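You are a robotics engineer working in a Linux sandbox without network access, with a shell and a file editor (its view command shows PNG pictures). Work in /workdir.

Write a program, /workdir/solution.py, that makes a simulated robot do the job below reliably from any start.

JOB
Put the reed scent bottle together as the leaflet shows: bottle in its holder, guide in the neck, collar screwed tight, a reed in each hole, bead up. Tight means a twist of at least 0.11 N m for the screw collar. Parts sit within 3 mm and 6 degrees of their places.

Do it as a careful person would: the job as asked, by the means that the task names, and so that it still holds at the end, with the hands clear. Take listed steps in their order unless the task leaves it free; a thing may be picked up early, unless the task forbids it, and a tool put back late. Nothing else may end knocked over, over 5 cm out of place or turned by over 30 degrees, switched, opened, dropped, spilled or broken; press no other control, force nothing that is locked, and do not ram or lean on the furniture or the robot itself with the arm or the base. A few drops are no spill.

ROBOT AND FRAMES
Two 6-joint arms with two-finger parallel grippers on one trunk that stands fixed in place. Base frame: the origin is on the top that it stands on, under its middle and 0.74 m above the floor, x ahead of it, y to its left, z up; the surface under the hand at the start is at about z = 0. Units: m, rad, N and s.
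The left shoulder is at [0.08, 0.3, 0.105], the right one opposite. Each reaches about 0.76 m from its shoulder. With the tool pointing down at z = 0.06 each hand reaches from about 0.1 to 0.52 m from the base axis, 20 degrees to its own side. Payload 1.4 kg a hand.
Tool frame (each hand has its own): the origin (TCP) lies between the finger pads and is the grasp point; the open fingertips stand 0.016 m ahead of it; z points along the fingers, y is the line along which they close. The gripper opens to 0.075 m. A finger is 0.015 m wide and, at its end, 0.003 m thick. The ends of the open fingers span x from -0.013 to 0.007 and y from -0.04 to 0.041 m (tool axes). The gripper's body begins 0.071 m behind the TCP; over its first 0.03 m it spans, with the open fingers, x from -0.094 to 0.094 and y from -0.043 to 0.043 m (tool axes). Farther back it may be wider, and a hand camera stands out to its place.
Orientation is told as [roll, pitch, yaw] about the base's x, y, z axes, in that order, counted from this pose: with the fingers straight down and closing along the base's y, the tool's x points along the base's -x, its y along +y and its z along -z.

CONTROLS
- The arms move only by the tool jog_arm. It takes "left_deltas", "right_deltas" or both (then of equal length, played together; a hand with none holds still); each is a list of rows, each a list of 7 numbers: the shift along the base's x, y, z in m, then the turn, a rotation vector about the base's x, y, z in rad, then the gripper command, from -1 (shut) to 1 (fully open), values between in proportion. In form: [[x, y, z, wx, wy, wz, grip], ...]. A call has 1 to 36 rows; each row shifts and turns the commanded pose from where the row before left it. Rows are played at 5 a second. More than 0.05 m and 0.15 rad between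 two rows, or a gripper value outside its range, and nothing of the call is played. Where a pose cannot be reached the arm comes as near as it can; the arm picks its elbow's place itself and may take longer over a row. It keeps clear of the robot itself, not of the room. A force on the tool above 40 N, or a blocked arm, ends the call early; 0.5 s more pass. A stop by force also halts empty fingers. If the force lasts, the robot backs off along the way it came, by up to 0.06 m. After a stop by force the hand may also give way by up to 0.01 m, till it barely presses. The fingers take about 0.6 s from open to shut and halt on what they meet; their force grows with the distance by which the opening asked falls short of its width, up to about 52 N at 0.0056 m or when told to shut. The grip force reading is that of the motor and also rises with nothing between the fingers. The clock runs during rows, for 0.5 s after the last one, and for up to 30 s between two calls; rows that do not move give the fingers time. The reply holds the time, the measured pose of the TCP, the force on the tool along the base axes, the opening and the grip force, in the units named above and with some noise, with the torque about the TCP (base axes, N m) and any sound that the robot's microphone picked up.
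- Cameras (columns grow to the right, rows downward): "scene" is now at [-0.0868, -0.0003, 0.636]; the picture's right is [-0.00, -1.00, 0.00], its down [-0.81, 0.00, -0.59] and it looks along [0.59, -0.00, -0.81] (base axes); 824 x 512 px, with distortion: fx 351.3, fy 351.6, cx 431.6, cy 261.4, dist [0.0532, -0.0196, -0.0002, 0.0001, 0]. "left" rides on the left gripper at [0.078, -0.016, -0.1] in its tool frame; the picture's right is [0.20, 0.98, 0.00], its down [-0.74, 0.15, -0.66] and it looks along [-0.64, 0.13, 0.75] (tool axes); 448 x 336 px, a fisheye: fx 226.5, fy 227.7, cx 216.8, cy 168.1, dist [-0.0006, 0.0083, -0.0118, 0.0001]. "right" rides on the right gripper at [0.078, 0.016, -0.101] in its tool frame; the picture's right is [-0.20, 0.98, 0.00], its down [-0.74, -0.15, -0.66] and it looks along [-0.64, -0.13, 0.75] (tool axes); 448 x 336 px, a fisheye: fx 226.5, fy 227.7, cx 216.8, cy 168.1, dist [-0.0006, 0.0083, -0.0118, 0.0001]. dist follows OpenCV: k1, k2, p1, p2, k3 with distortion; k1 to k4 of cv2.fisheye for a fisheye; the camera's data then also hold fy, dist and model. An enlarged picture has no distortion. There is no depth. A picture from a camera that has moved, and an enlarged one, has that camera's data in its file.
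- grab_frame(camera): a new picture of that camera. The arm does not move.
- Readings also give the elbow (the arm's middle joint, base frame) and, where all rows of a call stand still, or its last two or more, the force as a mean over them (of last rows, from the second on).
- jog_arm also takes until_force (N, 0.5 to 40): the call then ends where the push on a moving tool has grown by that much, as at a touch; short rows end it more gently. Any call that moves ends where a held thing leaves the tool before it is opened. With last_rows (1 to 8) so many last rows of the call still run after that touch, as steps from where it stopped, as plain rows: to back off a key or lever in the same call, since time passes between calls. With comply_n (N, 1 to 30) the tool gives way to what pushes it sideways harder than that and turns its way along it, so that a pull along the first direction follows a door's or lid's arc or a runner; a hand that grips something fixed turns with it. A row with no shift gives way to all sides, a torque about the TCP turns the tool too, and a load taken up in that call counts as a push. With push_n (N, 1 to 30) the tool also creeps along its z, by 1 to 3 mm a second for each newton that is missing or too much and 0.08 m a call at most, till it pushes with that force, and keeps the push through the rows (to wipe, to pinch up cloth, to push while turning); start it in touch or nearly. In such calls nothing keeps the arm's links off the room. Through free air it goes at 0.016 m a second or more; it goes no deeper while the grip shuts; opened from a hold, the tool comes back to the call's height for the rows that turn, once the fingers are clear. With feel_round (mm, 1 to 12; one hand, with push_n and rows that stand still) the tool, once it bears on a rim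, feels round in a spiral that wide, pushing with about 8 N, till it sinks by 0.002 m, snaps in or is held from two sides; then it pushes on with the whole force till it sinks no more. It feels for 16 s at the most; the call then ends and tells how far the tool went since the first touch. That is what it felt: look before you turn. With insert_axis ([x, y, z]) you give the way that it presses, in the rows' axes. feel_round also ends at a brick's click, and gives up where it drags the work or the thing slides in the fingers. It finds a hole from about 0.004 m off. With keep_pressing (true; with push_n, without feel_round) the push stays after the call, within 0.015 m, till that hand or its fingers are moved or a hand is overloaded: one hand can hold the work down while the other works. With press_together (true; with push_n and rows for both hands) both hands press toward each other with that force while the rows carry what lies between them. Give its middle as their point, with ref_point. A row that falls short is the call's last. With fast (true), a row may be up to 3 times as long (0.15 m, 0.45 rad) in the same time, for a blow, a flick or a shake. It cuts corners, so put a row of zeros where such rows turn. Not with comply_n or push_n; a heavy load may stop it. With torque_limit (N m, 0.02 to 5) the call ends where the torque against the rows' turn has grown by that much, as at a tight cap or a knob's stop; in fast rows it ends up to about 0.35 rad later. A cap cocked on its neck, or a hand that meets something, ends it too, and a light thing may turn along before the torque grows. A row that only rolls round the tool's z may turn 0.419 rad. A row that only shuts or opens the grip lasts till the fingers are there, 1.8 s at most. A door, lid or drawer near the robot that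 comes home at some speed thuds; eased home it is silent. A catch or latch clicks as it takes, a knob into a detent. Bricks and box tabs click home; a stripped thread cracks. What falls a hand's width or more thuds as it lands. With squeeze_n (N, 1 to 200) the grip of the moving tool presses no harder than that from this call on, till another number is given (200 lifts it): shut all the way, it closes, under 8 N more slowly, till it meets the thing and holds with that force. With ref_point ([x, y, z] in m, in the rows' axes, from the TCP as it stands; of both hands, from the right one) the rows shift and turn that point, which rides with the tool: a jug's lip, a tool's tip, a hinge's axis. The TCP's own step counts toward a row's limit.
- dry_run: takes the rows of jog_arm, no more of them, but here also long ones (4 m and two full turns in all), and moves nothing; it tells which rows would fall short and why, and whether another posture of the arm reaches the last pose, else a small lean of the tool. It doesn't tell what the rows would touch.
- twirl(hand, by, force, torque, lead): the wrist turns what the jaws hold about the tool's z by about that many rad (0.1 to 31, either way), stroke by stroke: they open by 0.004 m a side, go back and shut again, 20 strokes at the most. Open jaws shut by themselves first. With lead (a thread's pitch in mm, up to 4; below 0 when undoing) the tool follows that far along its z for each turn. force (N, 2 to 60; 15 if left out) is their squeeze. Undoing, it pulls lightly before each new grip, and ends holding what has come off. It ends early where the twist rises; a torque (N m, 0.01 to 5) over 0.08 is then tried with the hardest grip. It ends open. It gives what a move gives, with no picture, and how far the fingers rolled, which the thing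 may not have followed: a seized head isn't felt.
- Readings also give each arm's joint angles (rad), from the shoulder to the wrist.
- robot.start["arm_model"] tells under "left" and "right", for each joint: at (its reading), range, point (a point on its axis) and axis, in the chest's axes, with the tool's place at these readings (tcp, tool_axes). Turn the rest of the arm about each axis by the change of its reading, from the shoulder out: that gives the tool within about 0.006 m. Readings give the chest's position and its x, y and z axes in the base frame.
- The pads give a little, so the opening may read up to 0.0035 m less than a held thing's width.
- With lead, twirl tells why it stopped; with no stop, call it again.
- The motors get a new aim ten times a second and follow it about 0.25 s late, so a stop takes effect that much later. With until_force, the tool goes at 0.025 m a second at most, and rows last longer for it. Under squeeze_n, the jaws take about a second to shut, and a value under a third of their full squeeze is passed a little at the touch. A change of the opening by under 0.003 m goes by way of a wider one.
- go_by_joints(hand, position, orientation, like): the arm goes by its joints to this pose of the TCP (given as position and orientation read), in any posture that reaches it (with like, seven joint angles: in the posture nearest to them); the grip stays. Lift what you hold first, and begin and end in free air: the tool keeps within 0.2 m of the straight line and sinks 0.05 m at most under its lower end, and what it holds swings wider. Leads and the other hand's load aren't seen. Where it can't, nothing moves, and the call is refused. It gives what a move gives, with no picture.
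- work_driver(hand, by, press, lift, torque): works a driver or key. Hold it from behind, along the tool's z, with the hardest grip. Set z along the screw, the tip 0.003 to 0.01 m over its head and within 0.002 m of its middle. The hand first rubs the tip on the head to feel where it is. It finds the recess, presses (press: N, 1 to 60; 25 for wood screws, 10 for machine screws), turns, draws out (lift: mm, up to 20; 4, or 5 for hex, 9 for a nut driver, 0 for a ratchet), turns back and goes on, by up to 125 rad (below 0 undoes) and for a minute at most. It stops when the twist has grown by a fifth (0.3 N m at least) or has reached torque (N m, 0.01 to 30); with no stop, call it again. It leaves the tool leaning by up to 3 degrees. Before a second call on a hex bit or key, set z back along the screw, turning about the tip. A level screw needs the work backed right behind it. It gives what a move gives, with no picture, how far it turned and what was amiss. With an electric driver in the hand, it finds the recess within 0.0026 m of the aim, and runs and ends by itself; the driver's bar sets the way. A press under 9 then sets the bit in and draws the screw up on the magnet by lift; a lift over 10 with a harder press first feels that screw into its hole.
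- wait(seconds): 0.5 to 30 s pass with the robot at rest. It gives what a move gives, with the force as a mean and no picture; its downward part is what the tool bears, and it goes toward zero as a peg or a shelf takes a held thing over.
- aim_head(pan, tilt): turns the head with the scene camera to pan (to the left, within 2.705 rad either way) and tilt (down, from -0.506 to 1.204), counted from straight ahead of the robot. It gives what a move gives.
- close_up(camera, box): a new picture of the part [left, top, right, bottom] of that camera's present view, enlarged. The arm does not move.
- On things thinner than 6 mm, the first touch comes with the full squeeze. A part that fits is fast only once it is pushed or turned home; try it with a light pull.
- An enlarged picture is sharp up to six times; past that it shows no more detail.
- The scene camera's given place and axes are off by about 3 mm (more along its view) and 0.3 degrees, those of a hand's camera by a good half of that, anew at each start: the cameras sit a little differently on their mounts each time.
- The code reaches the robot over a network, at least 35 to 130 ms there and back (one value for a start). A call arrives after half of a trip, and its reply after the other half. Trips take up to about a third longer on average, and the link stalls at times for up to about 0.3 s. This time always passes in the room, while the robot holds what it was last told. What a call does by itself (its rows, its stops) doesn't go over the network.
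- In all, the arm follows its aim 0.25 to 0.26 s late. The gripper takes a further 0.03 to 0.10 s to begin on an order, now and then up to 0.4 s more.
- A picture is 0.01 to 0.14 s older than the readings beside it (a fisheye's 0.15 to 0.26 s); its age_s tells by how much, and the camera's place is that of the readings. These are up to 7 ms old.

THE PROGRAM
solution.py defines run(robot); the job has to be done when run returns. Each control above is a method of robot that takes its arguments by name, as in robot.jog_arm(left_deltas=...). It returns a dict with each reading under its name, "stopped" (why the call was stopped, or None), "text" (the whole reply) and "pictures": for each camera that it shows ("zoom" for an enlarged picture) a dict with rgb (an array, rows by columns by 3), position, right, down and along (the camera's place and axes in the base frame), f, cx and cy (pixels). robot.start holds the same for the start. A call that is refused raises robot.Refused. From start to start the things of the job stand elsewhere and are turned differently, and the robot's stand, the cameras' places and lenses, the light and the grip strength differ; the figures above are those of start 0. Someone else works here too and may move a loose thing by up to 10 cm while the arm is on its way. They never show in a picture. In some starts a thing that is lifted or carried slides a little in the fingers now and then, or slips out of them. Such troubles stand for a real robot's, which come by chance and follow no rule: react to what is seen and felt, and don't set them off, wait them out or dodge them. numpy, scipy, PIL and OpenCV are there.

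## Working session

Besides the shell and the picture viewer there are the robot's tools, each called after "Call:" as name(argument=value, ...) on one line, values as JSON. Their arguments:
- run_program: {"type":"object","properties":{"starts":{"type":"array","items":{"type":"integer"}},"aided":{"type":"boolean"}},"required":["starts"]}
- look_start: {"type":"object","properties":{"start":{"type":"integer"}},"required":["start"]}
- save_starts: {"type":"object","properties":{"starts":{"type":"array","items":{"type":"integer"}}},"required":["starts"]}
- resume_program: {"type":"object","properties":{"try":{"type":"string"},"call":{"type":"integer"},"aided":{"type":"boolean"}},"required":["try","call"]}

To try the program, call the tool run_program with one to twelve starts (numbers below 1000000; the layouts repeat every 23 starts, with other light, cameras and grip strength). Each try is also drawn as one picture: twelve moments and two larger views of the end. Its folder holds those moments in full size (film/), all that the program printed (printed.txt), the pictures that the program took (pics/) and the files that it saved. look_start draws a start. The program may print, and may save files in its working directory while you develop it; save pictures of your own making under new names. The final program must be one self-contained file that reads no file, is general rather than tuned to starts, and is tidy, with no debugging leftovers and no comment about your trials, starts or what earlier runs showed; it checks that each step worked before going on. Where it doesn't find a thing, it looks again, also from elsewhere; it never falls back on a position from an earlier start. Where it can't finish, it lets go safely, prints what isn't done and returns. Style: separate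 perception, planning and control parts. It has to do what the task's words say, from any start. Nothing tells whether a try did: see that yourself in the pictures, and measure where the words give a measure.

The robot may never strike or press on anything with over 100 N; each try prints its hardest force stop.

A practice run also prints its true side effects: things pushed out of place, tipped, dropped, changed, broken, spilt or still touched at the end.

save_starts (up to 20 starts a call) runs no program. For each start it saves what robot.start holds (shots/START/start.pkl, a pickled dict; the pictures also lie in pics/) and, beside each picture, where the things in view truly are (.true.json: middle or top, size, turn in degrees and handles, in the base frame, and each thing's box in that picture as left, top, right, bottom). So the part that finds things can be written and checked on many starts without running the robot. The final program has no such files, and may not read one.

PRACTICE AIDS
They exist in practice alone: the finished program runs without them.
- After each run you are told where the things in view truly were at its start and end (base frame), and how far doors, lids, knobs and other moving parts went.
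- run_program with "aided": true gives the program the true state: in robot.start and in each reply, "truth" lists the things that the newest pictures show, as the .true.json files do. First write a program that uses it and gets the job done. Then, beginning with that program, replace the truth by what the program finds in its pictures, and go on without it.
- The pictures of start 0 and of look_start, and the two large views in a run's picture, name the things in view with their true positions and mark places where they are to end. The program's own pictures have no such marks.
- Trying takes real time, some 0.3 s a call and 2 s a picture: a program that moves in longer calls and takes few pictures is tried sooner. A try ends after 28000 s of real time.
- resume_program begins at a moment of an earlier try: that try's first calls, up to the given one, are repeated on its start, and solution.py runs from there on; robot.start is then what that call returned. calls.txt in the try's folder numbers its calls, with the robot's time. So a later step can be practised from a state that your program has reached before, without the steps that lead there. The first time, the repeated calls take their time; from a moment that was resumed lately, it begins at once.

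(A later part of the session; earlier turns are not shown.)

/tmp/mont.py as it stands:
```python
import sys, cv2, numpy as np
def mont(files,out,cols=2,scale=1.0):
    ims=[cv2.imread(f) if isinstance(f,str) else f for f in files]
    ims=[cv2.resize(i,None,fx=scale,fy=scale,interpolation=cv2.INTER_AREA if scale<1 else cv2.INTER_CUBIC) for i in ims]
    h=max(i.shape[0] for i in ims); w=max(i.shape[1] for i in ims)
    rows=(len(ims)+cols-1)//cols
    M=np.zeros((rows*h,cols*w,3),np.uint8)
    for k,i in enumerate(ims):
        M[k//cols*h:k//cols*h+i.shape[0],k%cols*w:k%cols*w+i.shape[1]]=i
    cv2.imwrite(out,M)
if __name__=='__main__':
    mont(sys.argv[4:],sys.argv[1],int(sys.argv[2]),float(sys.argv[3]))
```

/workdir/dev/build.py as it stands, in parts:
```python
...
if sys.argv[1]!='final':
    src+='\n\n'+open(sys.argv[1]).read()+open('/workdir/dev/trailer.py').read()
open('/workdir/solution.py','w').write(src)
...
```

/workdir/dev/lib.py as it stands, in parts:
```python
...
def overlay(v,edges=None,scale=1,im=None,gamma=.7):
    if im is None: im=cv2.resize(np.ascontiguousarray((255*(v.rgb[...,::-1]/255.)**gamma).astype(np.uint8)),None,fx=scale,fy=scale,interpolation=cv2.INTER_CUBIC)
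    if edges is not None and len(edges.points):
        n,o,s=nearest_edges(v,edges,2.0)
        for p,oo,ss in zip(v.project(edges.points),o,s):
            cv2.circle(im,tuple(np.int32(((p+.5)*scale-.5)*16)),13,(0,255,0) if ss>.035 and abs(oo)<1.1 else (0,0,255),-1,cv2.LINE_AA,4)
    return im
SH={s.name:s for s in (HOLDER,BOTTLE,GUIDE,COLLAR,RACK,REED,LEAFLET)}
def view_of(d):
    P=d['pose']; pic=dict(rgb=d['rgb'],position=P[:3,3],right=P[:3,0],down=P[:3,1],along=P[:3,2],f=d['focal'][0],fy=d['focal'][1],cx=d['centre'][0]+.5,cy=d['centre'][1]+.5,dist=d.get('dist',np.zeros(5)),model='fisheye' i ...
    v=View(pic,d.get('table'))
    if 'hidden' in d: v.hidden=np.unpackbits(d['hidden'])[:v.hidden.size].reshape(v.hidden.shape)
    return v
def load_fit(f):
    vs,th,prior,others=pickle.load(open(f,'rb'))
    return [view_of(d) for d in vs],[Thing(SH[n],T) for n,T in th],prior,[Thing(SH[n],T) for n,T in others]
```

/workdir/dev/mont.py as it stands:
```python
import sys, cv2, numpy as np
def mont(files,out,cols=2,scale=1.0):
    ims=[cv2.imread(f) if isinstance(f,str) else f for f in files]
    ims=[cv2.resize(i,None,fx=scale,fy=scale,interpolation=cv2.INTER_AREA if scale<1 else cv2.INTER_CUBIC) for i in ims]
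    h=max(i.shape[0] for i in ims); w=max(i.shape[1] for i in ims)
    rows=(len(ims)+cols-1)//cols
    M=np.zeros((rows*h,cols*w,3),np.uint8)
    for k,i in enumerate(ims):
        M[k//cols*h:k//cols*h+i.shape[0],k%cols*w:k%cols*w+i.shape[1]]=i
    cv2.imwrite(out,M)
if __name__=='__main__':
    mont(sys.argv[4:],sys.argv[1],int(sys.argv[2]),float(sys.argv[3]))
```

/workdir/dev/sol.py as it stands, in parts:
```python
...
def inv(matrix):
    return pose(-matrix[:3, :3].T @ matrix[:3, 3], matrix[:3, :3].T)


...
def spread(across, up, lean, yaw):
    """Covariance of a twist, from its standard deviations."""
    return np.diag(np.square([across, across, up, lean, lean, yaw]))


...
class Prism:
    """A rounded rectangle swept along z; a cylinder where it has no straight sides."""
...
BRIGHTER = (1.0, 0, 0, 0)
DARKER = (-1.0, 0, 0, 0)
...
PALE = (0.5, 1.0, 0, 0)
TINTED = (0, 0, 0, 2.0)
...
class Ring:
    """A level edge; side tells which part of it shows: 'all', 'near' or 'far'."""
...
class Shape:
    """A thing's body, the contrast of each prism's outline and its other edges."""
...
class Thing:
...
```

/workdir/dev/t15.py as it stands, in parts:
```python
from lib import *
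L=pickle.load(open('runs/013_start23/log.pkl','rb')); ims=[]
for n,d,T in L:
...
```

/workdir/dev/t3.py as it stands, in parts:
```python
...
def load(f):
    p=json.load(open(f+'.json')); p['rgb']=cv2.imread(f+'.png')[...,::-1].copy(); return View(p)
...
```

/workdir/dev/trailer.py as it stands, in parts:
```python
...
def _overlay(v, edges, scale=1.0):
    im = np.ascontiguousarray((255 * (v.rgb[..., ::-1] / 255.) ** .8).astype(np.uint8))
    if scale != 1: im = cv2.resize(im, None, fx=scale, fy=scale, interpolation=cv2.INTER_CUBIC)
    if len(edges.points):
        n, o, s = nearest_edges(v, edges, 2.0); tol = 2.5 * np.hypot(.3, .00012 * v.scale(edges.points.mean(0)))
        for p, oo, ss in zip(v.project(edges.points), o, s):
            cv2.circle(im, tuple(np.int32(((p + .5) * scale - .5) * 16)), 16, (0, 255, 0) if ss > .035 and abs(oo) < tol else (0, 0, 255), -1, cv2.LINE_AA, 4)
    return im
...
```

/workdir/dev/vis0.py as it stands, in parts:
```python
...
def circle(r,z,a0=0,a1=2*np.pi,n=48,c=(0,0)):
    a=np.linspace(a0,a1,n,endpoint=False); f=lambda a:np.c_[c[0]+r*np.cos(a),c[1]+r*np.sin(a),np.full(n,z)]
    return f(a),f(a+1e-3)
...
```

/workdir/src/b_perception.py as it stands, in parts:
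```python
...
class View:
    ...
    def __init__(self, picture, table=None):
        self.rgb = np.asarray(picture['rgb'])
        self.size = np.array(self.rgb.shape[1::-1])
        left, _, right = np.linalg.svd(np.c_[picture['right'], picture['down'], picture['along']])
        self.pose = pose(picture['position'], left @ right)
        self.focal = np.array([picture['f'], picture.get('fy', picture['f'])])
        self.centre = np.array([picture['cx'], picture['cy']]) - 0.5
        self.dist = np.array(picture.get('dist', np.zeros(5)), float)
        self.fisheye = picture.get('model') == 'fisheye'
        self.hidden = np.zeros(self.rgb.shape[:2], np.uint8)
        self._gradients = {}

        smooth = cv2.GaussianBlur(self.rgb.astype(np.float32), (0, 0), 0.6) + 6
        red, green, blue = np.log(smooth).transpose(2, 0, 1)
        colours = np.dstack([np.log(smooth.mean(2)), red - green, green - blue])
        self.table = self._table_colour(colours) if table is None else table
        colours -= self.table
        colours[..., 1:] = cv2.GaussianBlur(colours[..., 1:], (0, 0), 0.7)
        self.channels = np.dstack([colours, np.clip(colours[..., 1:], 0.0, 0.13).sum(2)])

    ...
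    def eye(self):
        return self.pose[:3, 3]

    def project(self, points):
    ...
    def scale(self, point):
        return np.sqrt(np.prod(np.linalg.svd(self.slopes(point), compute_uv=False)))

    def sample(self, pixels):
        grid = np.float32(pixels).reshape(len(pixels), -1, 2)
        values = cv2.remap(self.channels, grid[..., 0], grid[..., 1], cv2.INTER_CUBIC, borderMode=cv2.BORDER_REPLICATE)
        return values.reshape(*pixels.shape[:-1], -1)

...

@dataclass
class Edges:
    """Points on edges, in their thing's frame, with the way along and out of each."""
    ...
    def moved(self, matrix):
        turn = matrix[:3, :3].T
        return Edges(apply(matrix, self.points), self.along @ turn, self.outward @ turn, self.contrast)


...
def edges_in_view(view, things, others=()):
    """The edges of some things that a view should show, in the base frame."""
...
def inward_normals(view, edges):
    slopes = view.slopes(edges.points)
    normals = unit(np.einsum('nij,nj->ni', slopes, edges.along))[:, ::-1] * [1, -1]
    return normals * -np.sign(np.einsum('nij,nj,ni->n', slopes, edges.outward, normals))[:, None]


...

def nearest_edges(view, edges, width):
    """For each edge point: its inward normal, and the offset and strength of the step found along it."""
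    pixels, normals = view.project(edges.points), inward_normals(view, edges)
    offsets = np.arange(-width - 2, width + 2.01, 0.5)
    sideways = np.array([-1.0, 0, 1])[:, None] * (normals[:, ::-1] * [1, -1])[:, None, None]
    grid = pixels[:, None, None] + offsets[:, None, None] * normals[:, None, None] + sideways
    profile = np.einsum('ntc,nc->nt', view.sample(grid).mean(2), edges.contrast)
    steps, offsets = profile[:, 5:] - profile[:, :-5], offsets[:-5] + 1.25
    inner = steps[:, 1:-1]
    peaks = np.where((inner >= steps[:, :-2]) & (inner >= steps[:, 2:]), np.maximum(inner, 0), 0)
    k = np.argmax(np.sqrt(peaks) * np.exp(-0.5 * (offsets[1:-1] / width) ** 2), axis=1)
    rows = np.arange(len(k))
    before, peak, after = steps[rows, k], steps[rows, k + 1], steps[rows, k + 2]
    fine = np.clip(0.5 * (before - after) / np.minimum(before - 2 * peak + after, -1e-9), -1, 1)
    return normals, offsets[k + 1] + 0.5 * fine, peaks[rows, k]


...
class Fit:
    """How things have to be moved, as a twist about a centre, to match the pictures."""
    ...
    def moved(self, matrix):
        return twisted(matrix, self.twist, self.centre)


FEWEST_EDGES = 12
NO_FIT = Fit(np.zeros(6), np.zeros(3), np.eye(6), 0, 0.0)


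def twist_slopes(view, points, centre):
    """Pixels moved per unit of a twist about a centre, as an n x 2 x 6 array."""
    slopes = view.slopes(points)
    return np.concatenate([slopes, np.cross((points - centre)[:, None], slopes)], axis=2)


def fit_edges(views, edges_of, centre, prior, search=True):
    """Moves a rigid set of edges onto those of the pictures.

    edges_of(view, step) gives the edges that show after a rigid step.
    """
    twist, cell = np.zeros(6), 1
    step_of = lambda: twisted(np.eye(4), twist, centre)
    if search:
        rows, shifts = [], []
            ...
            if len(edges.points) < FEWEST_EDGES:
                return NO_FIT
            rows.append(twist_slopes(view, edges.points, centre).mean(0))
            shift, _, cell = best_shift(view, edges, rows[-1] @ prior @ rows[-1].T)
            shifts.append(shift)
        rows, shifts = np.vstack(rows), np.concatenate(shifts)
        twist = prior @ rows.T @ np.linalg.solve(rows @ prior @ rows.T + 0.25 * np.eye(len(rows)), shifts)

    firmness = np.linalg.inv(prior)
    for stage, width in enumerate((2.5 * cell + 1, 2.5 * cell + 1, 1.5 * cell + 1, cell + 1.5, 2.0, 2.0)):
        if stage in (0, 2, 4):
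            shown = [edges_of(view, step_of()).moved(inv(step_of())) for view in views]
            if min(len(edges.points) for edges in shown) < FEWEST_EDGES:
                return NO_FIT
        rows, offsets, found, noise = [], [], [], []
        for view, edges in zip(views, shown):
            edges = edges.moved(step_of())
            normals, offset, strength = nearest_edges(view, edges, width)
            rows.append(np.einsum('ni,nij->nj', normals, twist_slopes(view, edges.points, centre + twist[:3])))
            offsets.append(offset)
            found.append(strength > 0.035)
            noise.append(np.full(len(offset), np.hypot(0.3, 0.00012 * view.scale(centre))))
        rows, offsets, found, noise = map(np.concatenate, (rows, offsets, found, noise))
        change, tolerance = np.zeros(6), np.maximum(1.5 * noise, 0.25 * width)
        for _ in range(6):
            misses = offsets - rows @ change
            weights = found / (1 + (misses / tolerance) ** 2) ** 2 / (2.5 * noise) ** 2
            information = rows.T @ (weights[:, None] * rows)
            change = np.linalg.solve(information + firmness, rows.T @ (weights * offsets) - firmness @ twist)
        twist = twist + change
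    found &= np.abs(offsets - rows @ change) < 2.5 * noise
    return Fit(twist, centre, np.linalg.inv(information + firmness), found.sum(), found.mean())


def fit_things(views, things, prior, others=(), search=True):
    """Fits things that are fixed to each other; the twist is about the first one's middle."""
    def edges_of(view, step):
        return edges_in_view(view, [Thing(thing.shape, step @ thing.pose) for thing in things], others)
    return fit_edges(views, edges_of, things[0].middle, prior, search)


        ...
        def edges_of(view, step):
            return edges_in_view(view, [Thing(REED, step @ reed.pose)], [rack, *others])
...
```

View /workdir/pics/t.png

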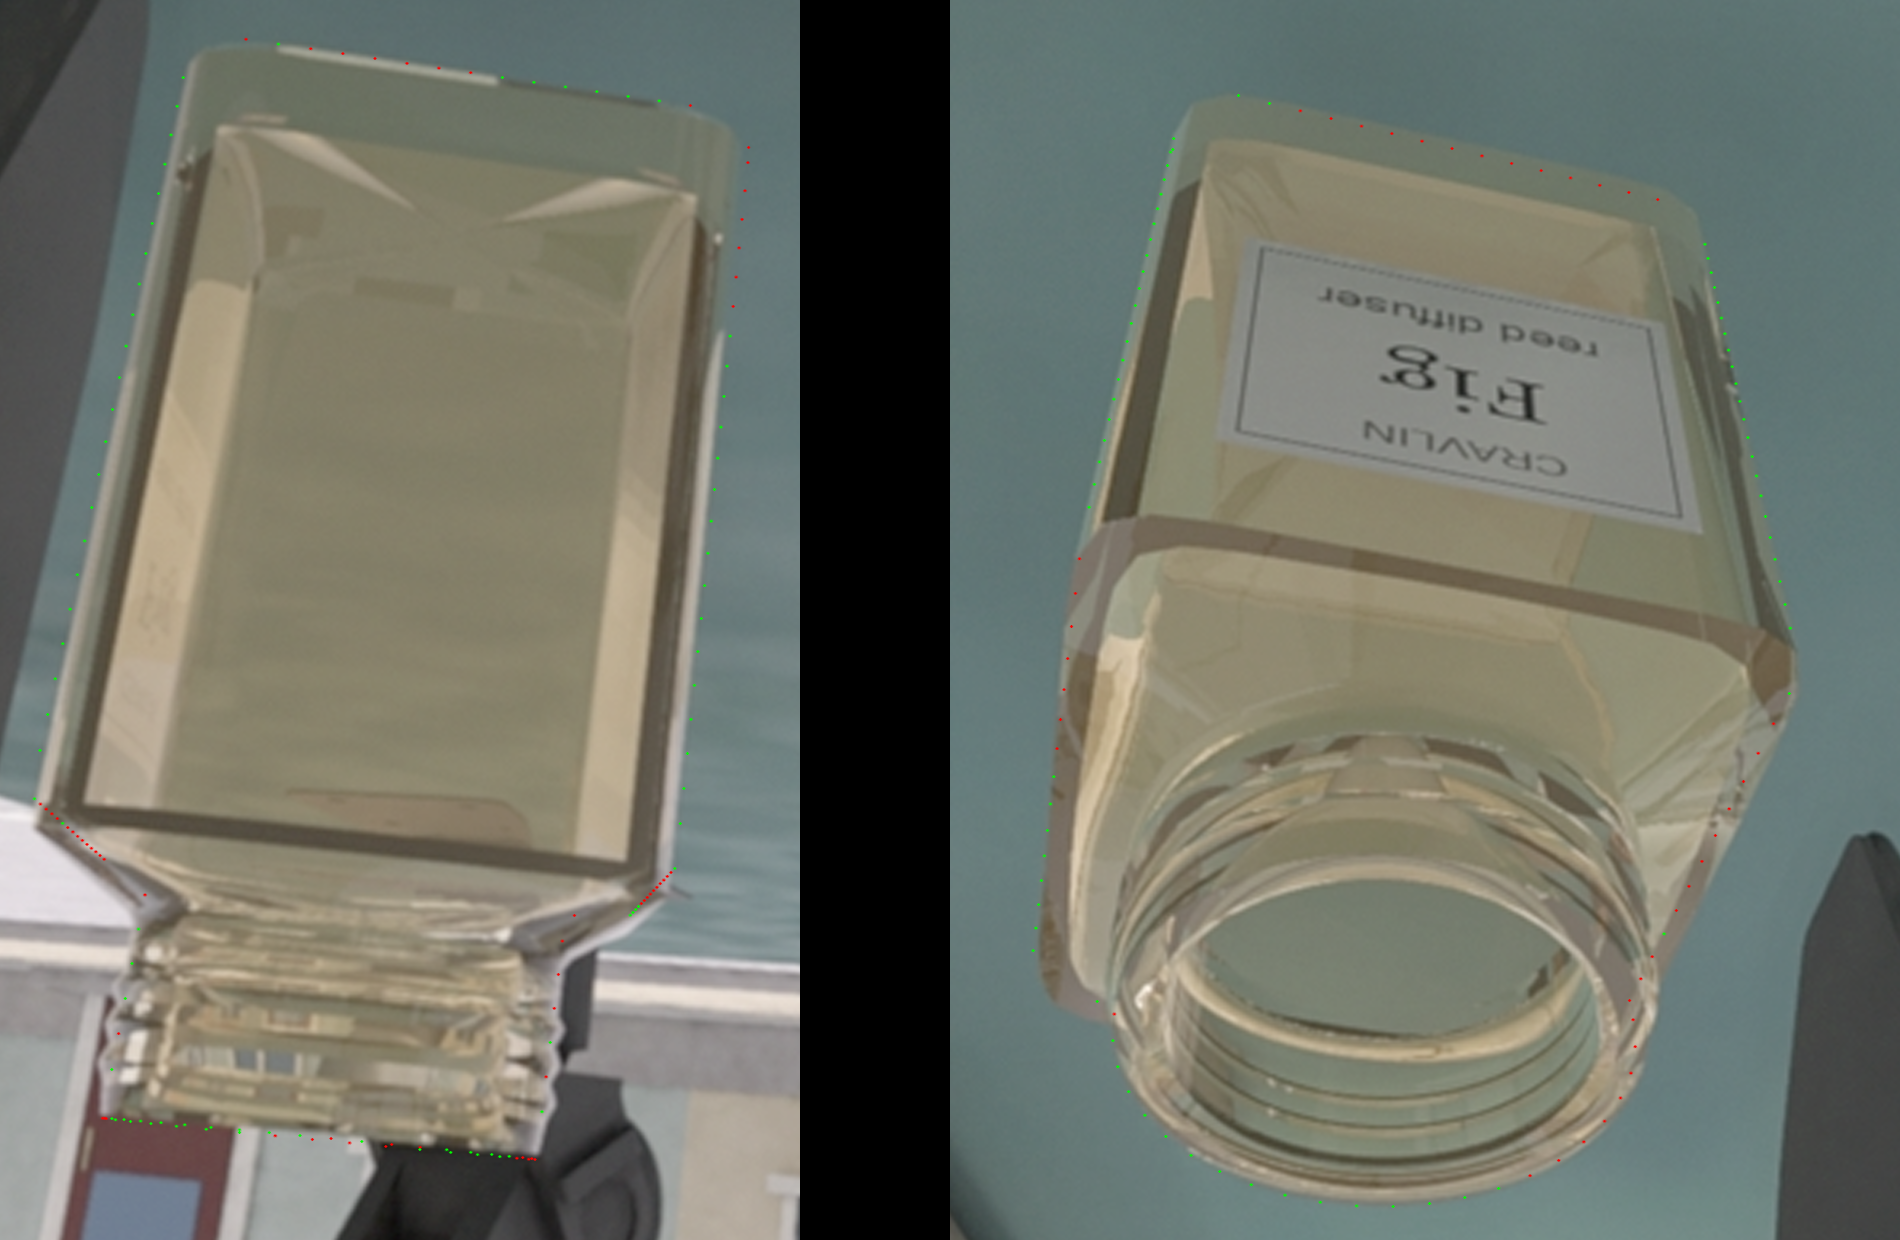

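```bash
cd /workdir; python3 - <<'EOF'
p='/workdir/src/b_perception.py'; s=open(p).read()
s=s.replace('''    def sample(self, pixels):
        grid = np.float32(pixels).reshape(len(pixels), -1, 2)
        values = cv2.remap(self.channels, grid[..., 0], grid[..., 1], cv2.INTER_CUBIC, borderMode=cv2.BORDER_REPLICATE)
''','''    def sample(self, pixels, raw=False):
        grid = np.float32(pixels).reshape(len(pixels), -1, 2)
        values = cv2.remap(self.smooth if raw else self.channels, grid[..., 0], grid[..., 1], cv2.INTER_CUBIC,
                           borderMode=cv2.BORDER_REPLICATE)
''')
s=s.replace('''        smooth = cv2.GaussianBlur(self.rgb.astype(np.float32), (0, 0), 0.6) + 6
        red, green, blue = np.log(smooth).transpose(2, 0, 1)
        colours = np.dstack([np.log(smooth.mean(2)), red - green, green - blue])
''','''        self.smooth = (cv2.GaussianBlur(self.rgb.astype(np.float32), (0, 0), 0.6) + 6) / 255
        red, green, blue = np.log(self.smooth).transpose(2, 0, 1)
        colours = np.dstack([np.log(255 * self.smooth.mean(2)), red - green, green - blue])
''')
a=s.index("def nearest_edges("); b=s.index("@dataclass\nclass Fit")
s=s[:a]+'''def nearest_edges(view, edges, width, raw=False):
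    """For each edge point: its inward normal, and the offset and strength of the step found along it.

    A raw step is any change of the pixel values; it tells less about the thing, but places the edge without bias.
    """
    pixels, normals = view.project(edges.points), inward_normals(view, edges)
    offsets = np.arange(-width - 2, width + 2.01, 0.5)
    sideways = np.array([-1.0, 0, 1])[:, None] * (normals[:, ::-1] * [1, -1])[:, None, None]
    profile = view.sample(pixels[:, None, None] + offsets[:, None, None] * normals[:, None, None] + sideways, raw).mean(2)
    steps, offsets = profile[:, 5:] - profile[:, :-5], offsets[:-5] + 1.25
    steps = 1.5 * np.linalg.norm(steps, axis=2) if raw else np.einsum('ntc,nc->nt', steps, edges.contrast)
    inner = steps[:, 1:-1]
    peaks = np.where((inner >= steps[:, :-2]) & (inner >= steps[:, 2:]), np.maximum(inner, 0), 0)
    k = np.argmax(np.sqrt(peaks) * np.exp(-0.5 * (offsets[1:-1] / width) ** 2), axis=1)
    rows = np.arange(len(k))
    before, peak, after = steps[rows, k], steps[rows, k + 1], steps[rows, k + 2]
    fine = np.clip(0.5 * (before - after) / np.minimum(before - 2 * peak + after, -1e-9), -1, 1)
    return normals, offsets[k + 1] + 0.5 * fine, peaks[rows, k]


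'''+s[b:]
a=s.index("    firmness = np.linalg.inv(prior)"); b=s.index("def fit_things(")
s=s[:a]+'''    firmness = np.linalg.inv(prior)
    for stage, width in enumerate((2.5 * cell + 1, 2.5 * cell + 1, 1.5 * cell + 1, cell + 1.5, 2.5, 2.0, 2.0)):
        if stage in (0, 2, 4):
            shown = [edges_of(view, step_of()).moved(inv(step_of())) for view in views]
            if min(len(edges.points) for edges in shown) < FEWEST_EDGES:
                return NO_FIT
        rows, offsets, found, noise = [], [], [], []
        for view, edges in zip(views, shown):
            edges = edges.moved(step_of())
            normals, offset, strength = nearest_edges(view, edges, width, raw=stage > 3)
            rows.append(np.einsum('ni,nij->nj', normals, twist_slopes(view, edges.points, centre + twist[:3])))
            offsets.append(offset)
            found.append(strength > FAINTEST_EDGE)
            noise.append(np.full(len(offset), edge_noise(view, centre)))
        rows, offsets, found, noise = map(np.concatenate, (rows, offsets, found, noise))
        change, tolerance = np.zeros(6), np.maximum(2 * noise, 0.35 * width)
        for _ in range(6):
            misses = offsets - rows @ change
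            weights = found / (1 + (misses / tolerance) ** 2) ** 2 / (2.5 * noise) ** 2
            information = rows.T @ (weights[:, None] * rows)
            change = np.linalg.solve(information + firmness, rows.T @ (weights * offsets) - firmness @ twist)
        twist = twist + change
    found = np.concatenate([matches(view, edges.moved(step_of())) for view, edges in zip(views, shown)])
    return Fit(twist, centre, np.linalg.inv(information + firmness), found.sum(), found.mean())


'''+s[b:]
s=s.replace('''def fit_edges(views''','''def edge_noise(view, point):
    return np.hypot(0.25, 0.0001 * view.scale(point))


def matches(view, edges):
    """Which edge points have a step of the right kind close by."""
    tolerance = 3.3 * edge_noise(view, edges.points.mean(0))
    _, offsets, strengths = nearest_edges(view, edges, np.ceil(tolerance) + 1)
    return (strengths > FAINTEST_EDGE) & (np.abs(offsets) < tolerance)


def fit_edges(views''')
s=s.replace("FEWEST_EDGES = 12\n","FEWEST_EDGES = 12\nFAINTEST_EDGE = 0.035\n")
open(p,'w').write(s)
s=open('dev/lib.py').read()
s=s.replace("n,o,s=nearest_edges(v,edges,2.0)","n,o,s=nearest_edges(v,edges,2.0,True)").replace("abs(oo)<1.1","abs(oo)<.7")
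open('dev/lib.py','w').write(s)
s=open('dev/trailer.py').read()
a=s.index("        n, o, s = nearest_edges"); b=s.index("    return im")
s=s[:a]+'''        for p, ok in zip(v.project(edges.points), matches(v, edges)):
            cv2.circle(im, tuple(np.int32(((p + .5) * scale - .5) * 16)), 16, (0, 255, 0) if ok else (0, 0, 255), -1, cv2.LINE_AA, 4)
'''+s[b:]
open('dev/trailer.py','w').write(s)
EOF
cat > dev/shapefit.py <<'EOF'
from lib import *
def shapefit(make,p,sig,data,rounds=4,prior=spread(.004,.003,.03,.05)):
    """data: (view, pose, others)"""
    p=np.array(p,float); p0=p.copy(); poses=[T for v,T,o in data]
    for it in range(rounds):
        A=[np.diag(1/np.array(sig))];b=[(p0-p)/sig];Q=[]
        for k,(v,_,others) in enumerate(data):
            t=Thing(make(*p),poses[k]); f=fit_things([v],[t],prior,others,search=it==0); poses[k]=f.moved(t.pose); t=Thing(t.shape,poses[k])
            E=edges_in_view(v,[t],others); n,o,s=nearest_edges(v,E,3.0 if it<2 else 2.0,True); uv=v.project(E.points); Q.append(np.mean((s>.035)&(abs(o)<.7)))
            J=[]
            for d in 1e-4*np.eye(len(p)):
                E2=edges_in_view(v,[Thing(make(*(p+d)),poses[k])],others); D=cdist(E.points,E2.points)+.002*cdist(E.contrast,E2.contrast); m=D.argmin(1)
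                J.append(np.where(D.min(1)<6e-4,((v.project(E2.points[m])-uv)*n).sum(1)/1e-4,0))
            W=(s>.035)/(1+(o/(1.5 if it<2 else .8))**2)/edge_noise(v,t.middle)/2
            Jt=np.vstack([np.einsum('ni,nij->nj',n,twist_slopes(v,E.points,t.middle))*W[:,None],np.diag(np.diag(prior)**-.5)])
            Pn=np.eye(len(Jt))-Jt@np.linalg.pinv(Jt); A.append(Pn@np.vstack([np.array(J).T*W[:,None],np.zeros((6,len(p)))])); b.append(Pn@np.r_[o*W,np.zeros(6)])
        A=np.vstack(A); p=p+np.linalg.lstsq(A,np.concatenate(b),rcond=None)[0]
    print(p*1000,'+-',np.sqrt(np.diag(np.linalg.inv(A.T@A)))*1000,'\n q',np.array(Q))
    print(' dz',np.array([(P[2,3]-T[2,3])*1000 for P,(v,T,o) in zip(poses,data)]))
    return p,poses
def data_of(pattern):
    out=[]
    for f in sorted(sum([glob.glob(q) for q in pattern.split()],[])):
        vs,th,prior,o=load_fit(f); fit=fit_things(vs,th,prior,o)
        if fit.quality>.45: out.append((vs[0],fit.moved(th[0].pose),o))
    return out
def show(make,p,poses,data,ks,scale=1.4):
    mont([overlay(data[k][0],edges_in_view(data[k][0],[Thing(make(*p),poses[k])],data[k][2]),scale) for k in ks],'pics/t.png',3,1)
EOF
cat > dev/t16.py <<'EOF'
from shapefit import *
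side={n:(view_of(d),T,[]) for n,d,T in pickle.load(open('runs/013_start23/log.pkl','rb'))}
def holder(rc,z0,sock,zs,top):
    return Shape('holder',(Prism(rc,z0,top,.06-rc,.06-rc),),(PALE,),(Ring(rc,top,BRIGHTER,'near',.06-rc,.06-rc),Ring(.003,zs,DARKER,'all',sock-.003,sock-.003,sunken=True)),np.pi/2)
D=data_of('runs/008*/dbg/*holder_[rl]*.pkl runs/013*/dbg/*holder_[rl]*.pkl')+[side['holder']]
p,P=shapefit(holder,[.008,.001,.0257,.0303,.032],[.002,.001,.001,.001,1e-5],D)
def bottle(z1,rn,rt,rc,z0,zt):
    return Shape('bottle',(Prism(rc,z0,z1,.025-rc,.025-rc),Prism(rn,.074,zt),Prism(rt,zt,.088)),(TINTED,)*3,(),np.pi/2)
D2=data_of('runs/008*/dbg/00[67]_bottle*.pkl runs/008*/dbg/01*bottle*.pkl runs/008*/dbg/020*bottle*.pkl runs/013*/dbg/*bottle*.pkl')+[side['bottle']]
p2,P2=shapefit(bottle,[.0678,.0185,.0175,.004,.0012,.085],[.001,.0005,.0005,.001,.001,.001],D2)
ims=[overlay(D[k][0],edges_in_view(D[k][0],[Thing(holder(*p),P[k])],D[k][2]),1.4) for k in (2,3,7)]+[overlay(D2[k][0],edges_in_view(D2[k][0],[Thing(bottle(*p2),P2[k])],D2[k][2]),1.4) for k in (3,5,7)]
mont(ims,'pics/t.png',3,1)
EOF
python3 dev/t16.py
```

```text
[ 8.05  2.6  25.61 30.22 32.  ] +- [0.1  0.09 0.02 0.06 0.01] 
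 q [0.99 0.86 1.   1.   1.   0.92 0.99 0.98 1.   0.99 1.   0.76]
 dz [-0.53 -0.12  0.08  0.09  0.07  0.04 -0.43  0.17  0.41  0.62  0.1  -0.45]
[67.79 18.71 17.67  5.35  0.62 85.01] +- [0.08 0.05 0.07 0.13 0.18 0.1 ] 
 q [0.82 0.83 0.8  0.68 0.7  0.72 0.8  0.84 0.81 0.79 0.68]
 dz [-6.46 -6.38  0.98  0.89  0.49  0.54 -1.   -0.29 -6.48 -6.41 -1.02]
```

View /workdir/pics/t.png

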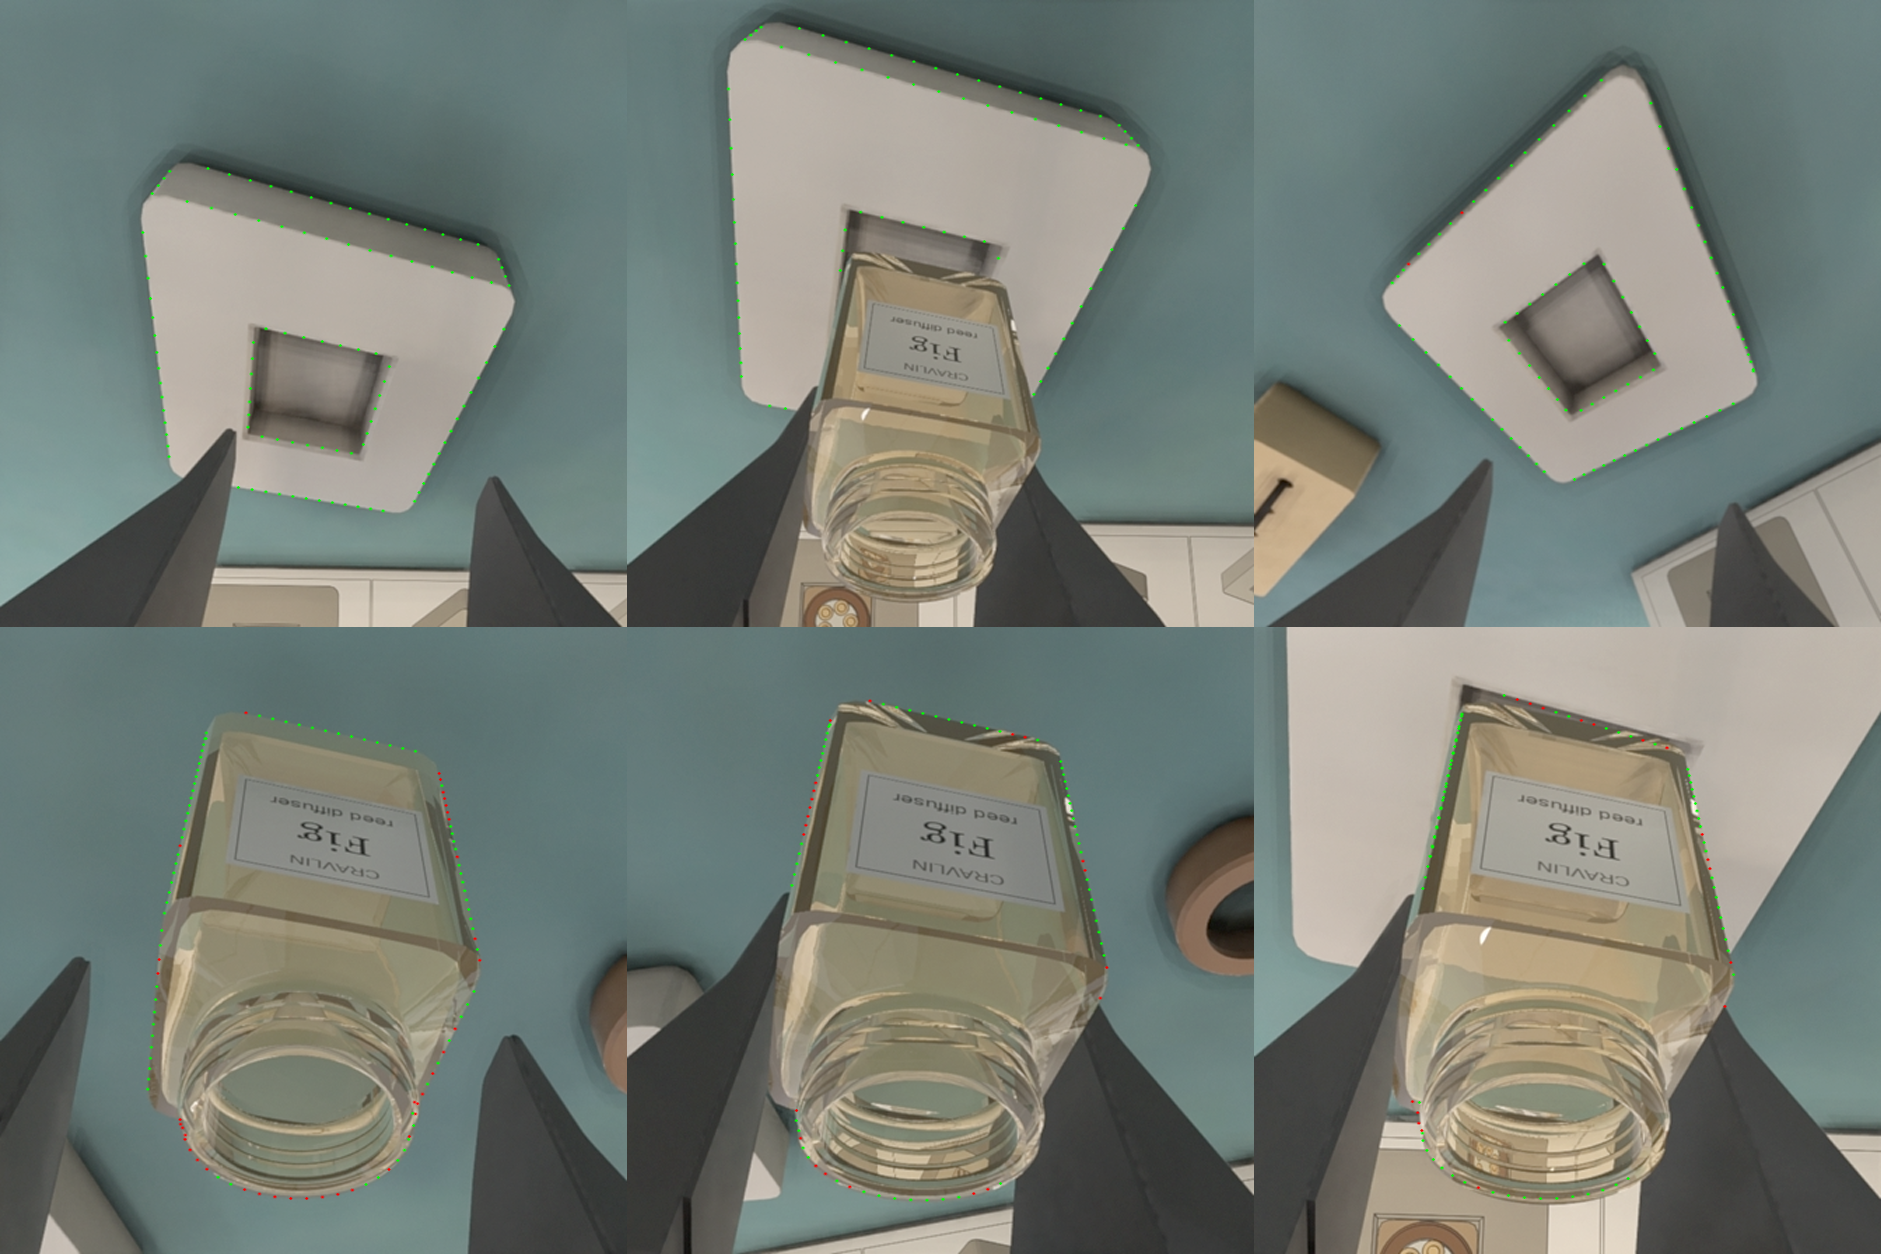

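```bash
cd /workdir && ls src dev runs && wc -l src/* && cat src/a_geometry.py
```

```text
dev:
__pycache__
build.py
err.pkl
kin.py
lib.py
m1.py
m2.py
mont.py
shapefit.py
sol.py
t1.py
t10.py
t11.py
t12.py
t13.py
t14.py
t15.py
t16.py
t2.py
t3.py
t4.py
t5.py
t6.py
t7.py
t8.py
t9.py
trailer.py
vis0.py

runs:
003_start6
004_start0
005_start0
005_start23
006_start5
007_start5
008_start0
009_start0
009_start5
010_start0
011_start0
012_start0
012_start7
013_start23

src:
a_geometry.py
b_perception.py
c_planning.py
d_control.py
e_job.py
  232 src/a_geometry.py
  443 src/b_perception.py
  258 src/c_planning.py
  167 src/d_control.py
  273 src/e_job.py
 1373 total
"""Puts a reed scent bottle together: bottle, guide, collar, then five reeds.

The arms' readings are a few millimetres and degrees off, so every part is
measured in pictures against a model of its shape, and each picture of a hand
camera also corrects the model of that arm.

Parts of this file: geometry and shapes, perception, planning, control, the job.
Lengths are in metres and angles in radians; poses are 4 x 4 matrices.
"""
import heapq
import itertools
from dataclasses import dataclass, field

import cv2
import numpy as np
from scipy.spatial.distance import cdist
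from scipy.spatial.transform import Rotation

# =============================================================================
# Geometry and shapes
# =============================================================================

X, Y, Z = np.eye(3)
DOWN = np.diag([-1.0, 1.0, -1.0])


class Trouble(Exception):
    """A step did not work out; the job may try it again."""


def rot(vector):
    return cv2.Rodrigues(np.asarray(vector, float).reshape(3))[0]


def rotvec(rotation):
    return Rotation.from_matrix(rotation).as_rotvec()


def pose(position=(0, 0, 0), rotation=np.eye(3)):
    matrix = np.eye(4)
    matrix[:3, :3], matrix[:3, 3] = rotation, position
    return matrix


def upright(position, yaw=0.0):
    return pose(position, rot(yaw * Z))


def inv(matrix):
    return pose(-matrix[:3, :3].T @ matrix[:3, 3], matrix[:3, :3].T)


def apply(matrix, points):
    return np.asarray(points) @ matrix[:3, :3].T + matrix[:3, 3]


def shifted(matrix, shift):
    return pose(shift) @ matrix


def twisted(matrix, twist, centre):
    """The pose turned about a point by twist[3:] and shifted by twist[:3]."""
    turn = rot(twist[3:])
    return pose(centre + twist[:3] - turn @ centre, turn) @ matrix


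def twist_between(start, end, centre):
    step = end @ inv(start)
    return np.r_[apply(step, centre) - centre, rotvec(step[:3, :3])]


def unit(vectors):
    return vectors / (np.linalg.norm(vectors, axis=-1, keepdims=True) + 1e-12)


def wrap(angle, period=2 * np.pi):
    return (angle + period / 2) % period - period / 2


def heading(angle):
    return np.array([np.cos(angle), np.sin(angle), 0.0])


def azimuth(vector):
    return np.arctan2(vector[1], vector[0])


def lean_of(matrix):
    return np.arccos(np.clip(matrix[2, 2], -1, 1))


def spread(across, up, lean, yaw):
    """Covariance of a twist, from its standard deviations."""
    return np.diag(np.square([across, across, up, lean, lean, yaw]))


@dataclass(frozen=True)
class Prism:
    """A rounded rectangle swept along z; a cylinder where it has no straight sides."""
    radius: float
    bottom: float
    top: float
    half_x: float = 0.0
    half_y: float = 0.0

    def distance(self, points):
        x = np.abs(points[..., 0]) - self.half_x
        y = np.abs(points[..., 1]) - self.half_y
        side = np.hypot(np.maximum(x, 0), np.maximum(y, 0)) - self.radius
        ends = np.maximum(self.bottom - points[..., 2], points[..., 2] - self.top)
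        return np.hypot(np.maximum(side, 0), np.maximum(ends, 0)) + np.minimum(np.maximum(side, ends), 0)


# How the inside of an edge differs from its outside, as weights on a view's
# channels: brightness, warmth, yellowness and the faint tint of the glass.
BRIGHTER = (1.0, 0, 0, 0)
DARKER = (-1.0, 0, 0, 0)
WARMER = (0, 2.0, 0, 0)
COOLER = (0, -2.0, 0, 0)
WOODEN = (0, 1.0, 1.0, 0)
PALE = (0.5, 1.0, 0, 0)
TINTED = (0, 0, 0, 2.0)


@dataclass(frozen=True)
class Ring:
    """A level edge; side tells which part of it shows: 'all', 'near' or 'far'."""
    radius: float
    z: float
    contrast: tuple
    side: str = 'all'
    half_x: float = 0.0
    half_y: float = 0.0
    centre: tuple = (0.0, 0.0)
    sunken: bool = False


@dataclass(frozen=True)
class Shape:
    """A thing's body, the contrast of each prism's outline and its other edges."""
    name: str
    prisms: tuple
    outlines: tuple
    rings: tuple = ()
    period: float = 0.0         # turn after which it looks the same; 0 for a round thing
    colour: tuple = (0, 0, 0)   # brightness, warmth and yellowness over the table's

    @property
    def height(self):
        return max(prism.top for prism in self.prisms)

    @property
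    def reach(self):
        return max(np.hypot(p.half_x, p.half_y) + p.radius for p in self.prisms)

    def distance(self, points):
        return np.min([prism.distance(points) for prism in self.prisms], axis=0)


@dataclass
class Thing:
    shape: Shape
    pose: np.ndarray = field(repr=False)

    @property
    def position(self):
        return self.pose[:3, 3]

    @property
    def middle(self):
        return apply(self.pose, self.shape.height / 2 * Z)

    @property
    def yaw(self):
        return azimuth(self.pose[:3, 0])

    @property
    def hull(self):
        return apply(self.pose, hull_points(self.shape))

    def distance(self, points):
        return self.shape.distance(apply(inv(self.pose), points))

    def moved(self, step):
        return Thing(self.shape, step @ self.pose)


def hull_points(shape):
    """Points round a shape's surface."""
    ways = np.array([heading(angle) for angle in np.arange(8) * np.pi / 4])
    return np.vstack([np.sign(ways.round(6)) * [p.half_x, p.half_y, 0] + p.radius * ways + z * Z for p in shape.prisms
                      for z in np.linspace(p.bottom, p.top, 2 + int((p.top - p.bottom) / 0.03))])


REED_COUNT = 5
REED_PITCH = 0.034          # between the holes of the rack
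REED_LENGTH = 0.161
BEAD_MIDDLE = 0.1535        # above the reed's tip
RACK_FLOOR = 0.008
SOCKET_FLOOR = 0.012
BOTTLE_FLOOR = 0.005
GUIDE_FLANGE = (0.0095, 0.012)
HOLES = np.array([0.01045 * heading(k * 2 * np.pi / REED_COUNT) + 0.022 * Z for k in range(REED_COUNT)])
LEAFLET_LEAN = 0.52

HOLDER = Shape(
    'holder', (Prism(0.010, 0, 0.032, 0.050, 0.050),), (PALE,),
    (Ring(0.010, 0.032, BRIGHTER, 'near', 0.050, 0.050),
     Ring(0.003, 0.0303, DARKER, 'all', 0.0227, 0.0227, sunken=True)),
    np.pi / 2, (0.56, 0.31, 0.05))
BOTTLE = Shape(
    'bottle', (Prism(0.0045, 0, 0.0675, 0.0205, 0.0205), Prism(0.003, 0.0675, 0.070, 0.0195, 0.0195),
               Prism(0.018, 0.070, 0.088)), (TINTED, TINTED, TINTED),
    (), np.pi / 2, (0.08, 0.29, 0.24))
GUIDE = Shape(
    'guide', (Prism(0.0138, 0, GUIDE_FLANGE[0]), Prism(0.0185, *GUIDE_FLANGE), Prism(0.0155, GUIDE_FLANGE[1], 0.022)),
    (None, PALE, None),
    (Ring(0.0155, 0.022, BRIGHTER),)
    + tuple(Ring(0.00427, 0.022, DARKER, centre=tuple(hole[:2])) for hole in HOLES)
    + tuple(Ring(0.0026, 0.0204, DARKER, 'far', centre=tuple(hole[:2]), sunken=True) for hole in HOLES),
    2 * np.pi / REED_COUNT, (0.55, 0.28, 0.02))
COLLAR = Shape(
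    'collar', (Prism(0.02445, 0.001, 0.0174), Prism(0.0229, 0.0174, 0.019)), (WARMER, WARMER),
    (Ring(0.02445, 0.0174, BRIGHTER, 'near'), Ring(0.0162, 0.019, DARKER, 'far'), Ring(0.0162, 0.019, COOLER, 'near')),
    0.0, (-0.25, 0.52, 0.22))
RACK = Shape(
    'rack', (Prism(0.005, 0, 0.044, 0.085, 0.025),), (WOODEN,),
    (Ring(0.005, 0.044, BRIGHTER, 'near', 0.085, 0.025),), np.pi, (0.25, 0.44, 0.30))
REED = Shape(
    'reed', (Prism(0.002, 0, 0.147), Prism(0.0055, 0.147, 0.159), Prism(0.0035, 0.159, REED_LENGTH)),
    (DARKER, WOODEN, WOODEN), (), 0.0, (0.3, 0.44, 0.30))
LEAFLET = Shape('leaflet', (Prism(0.002, 0, 0.303, 0.0, 0.208),), (WARMER,), (), 2 * np.pi, (0.5, 0.31, 0.07))
```

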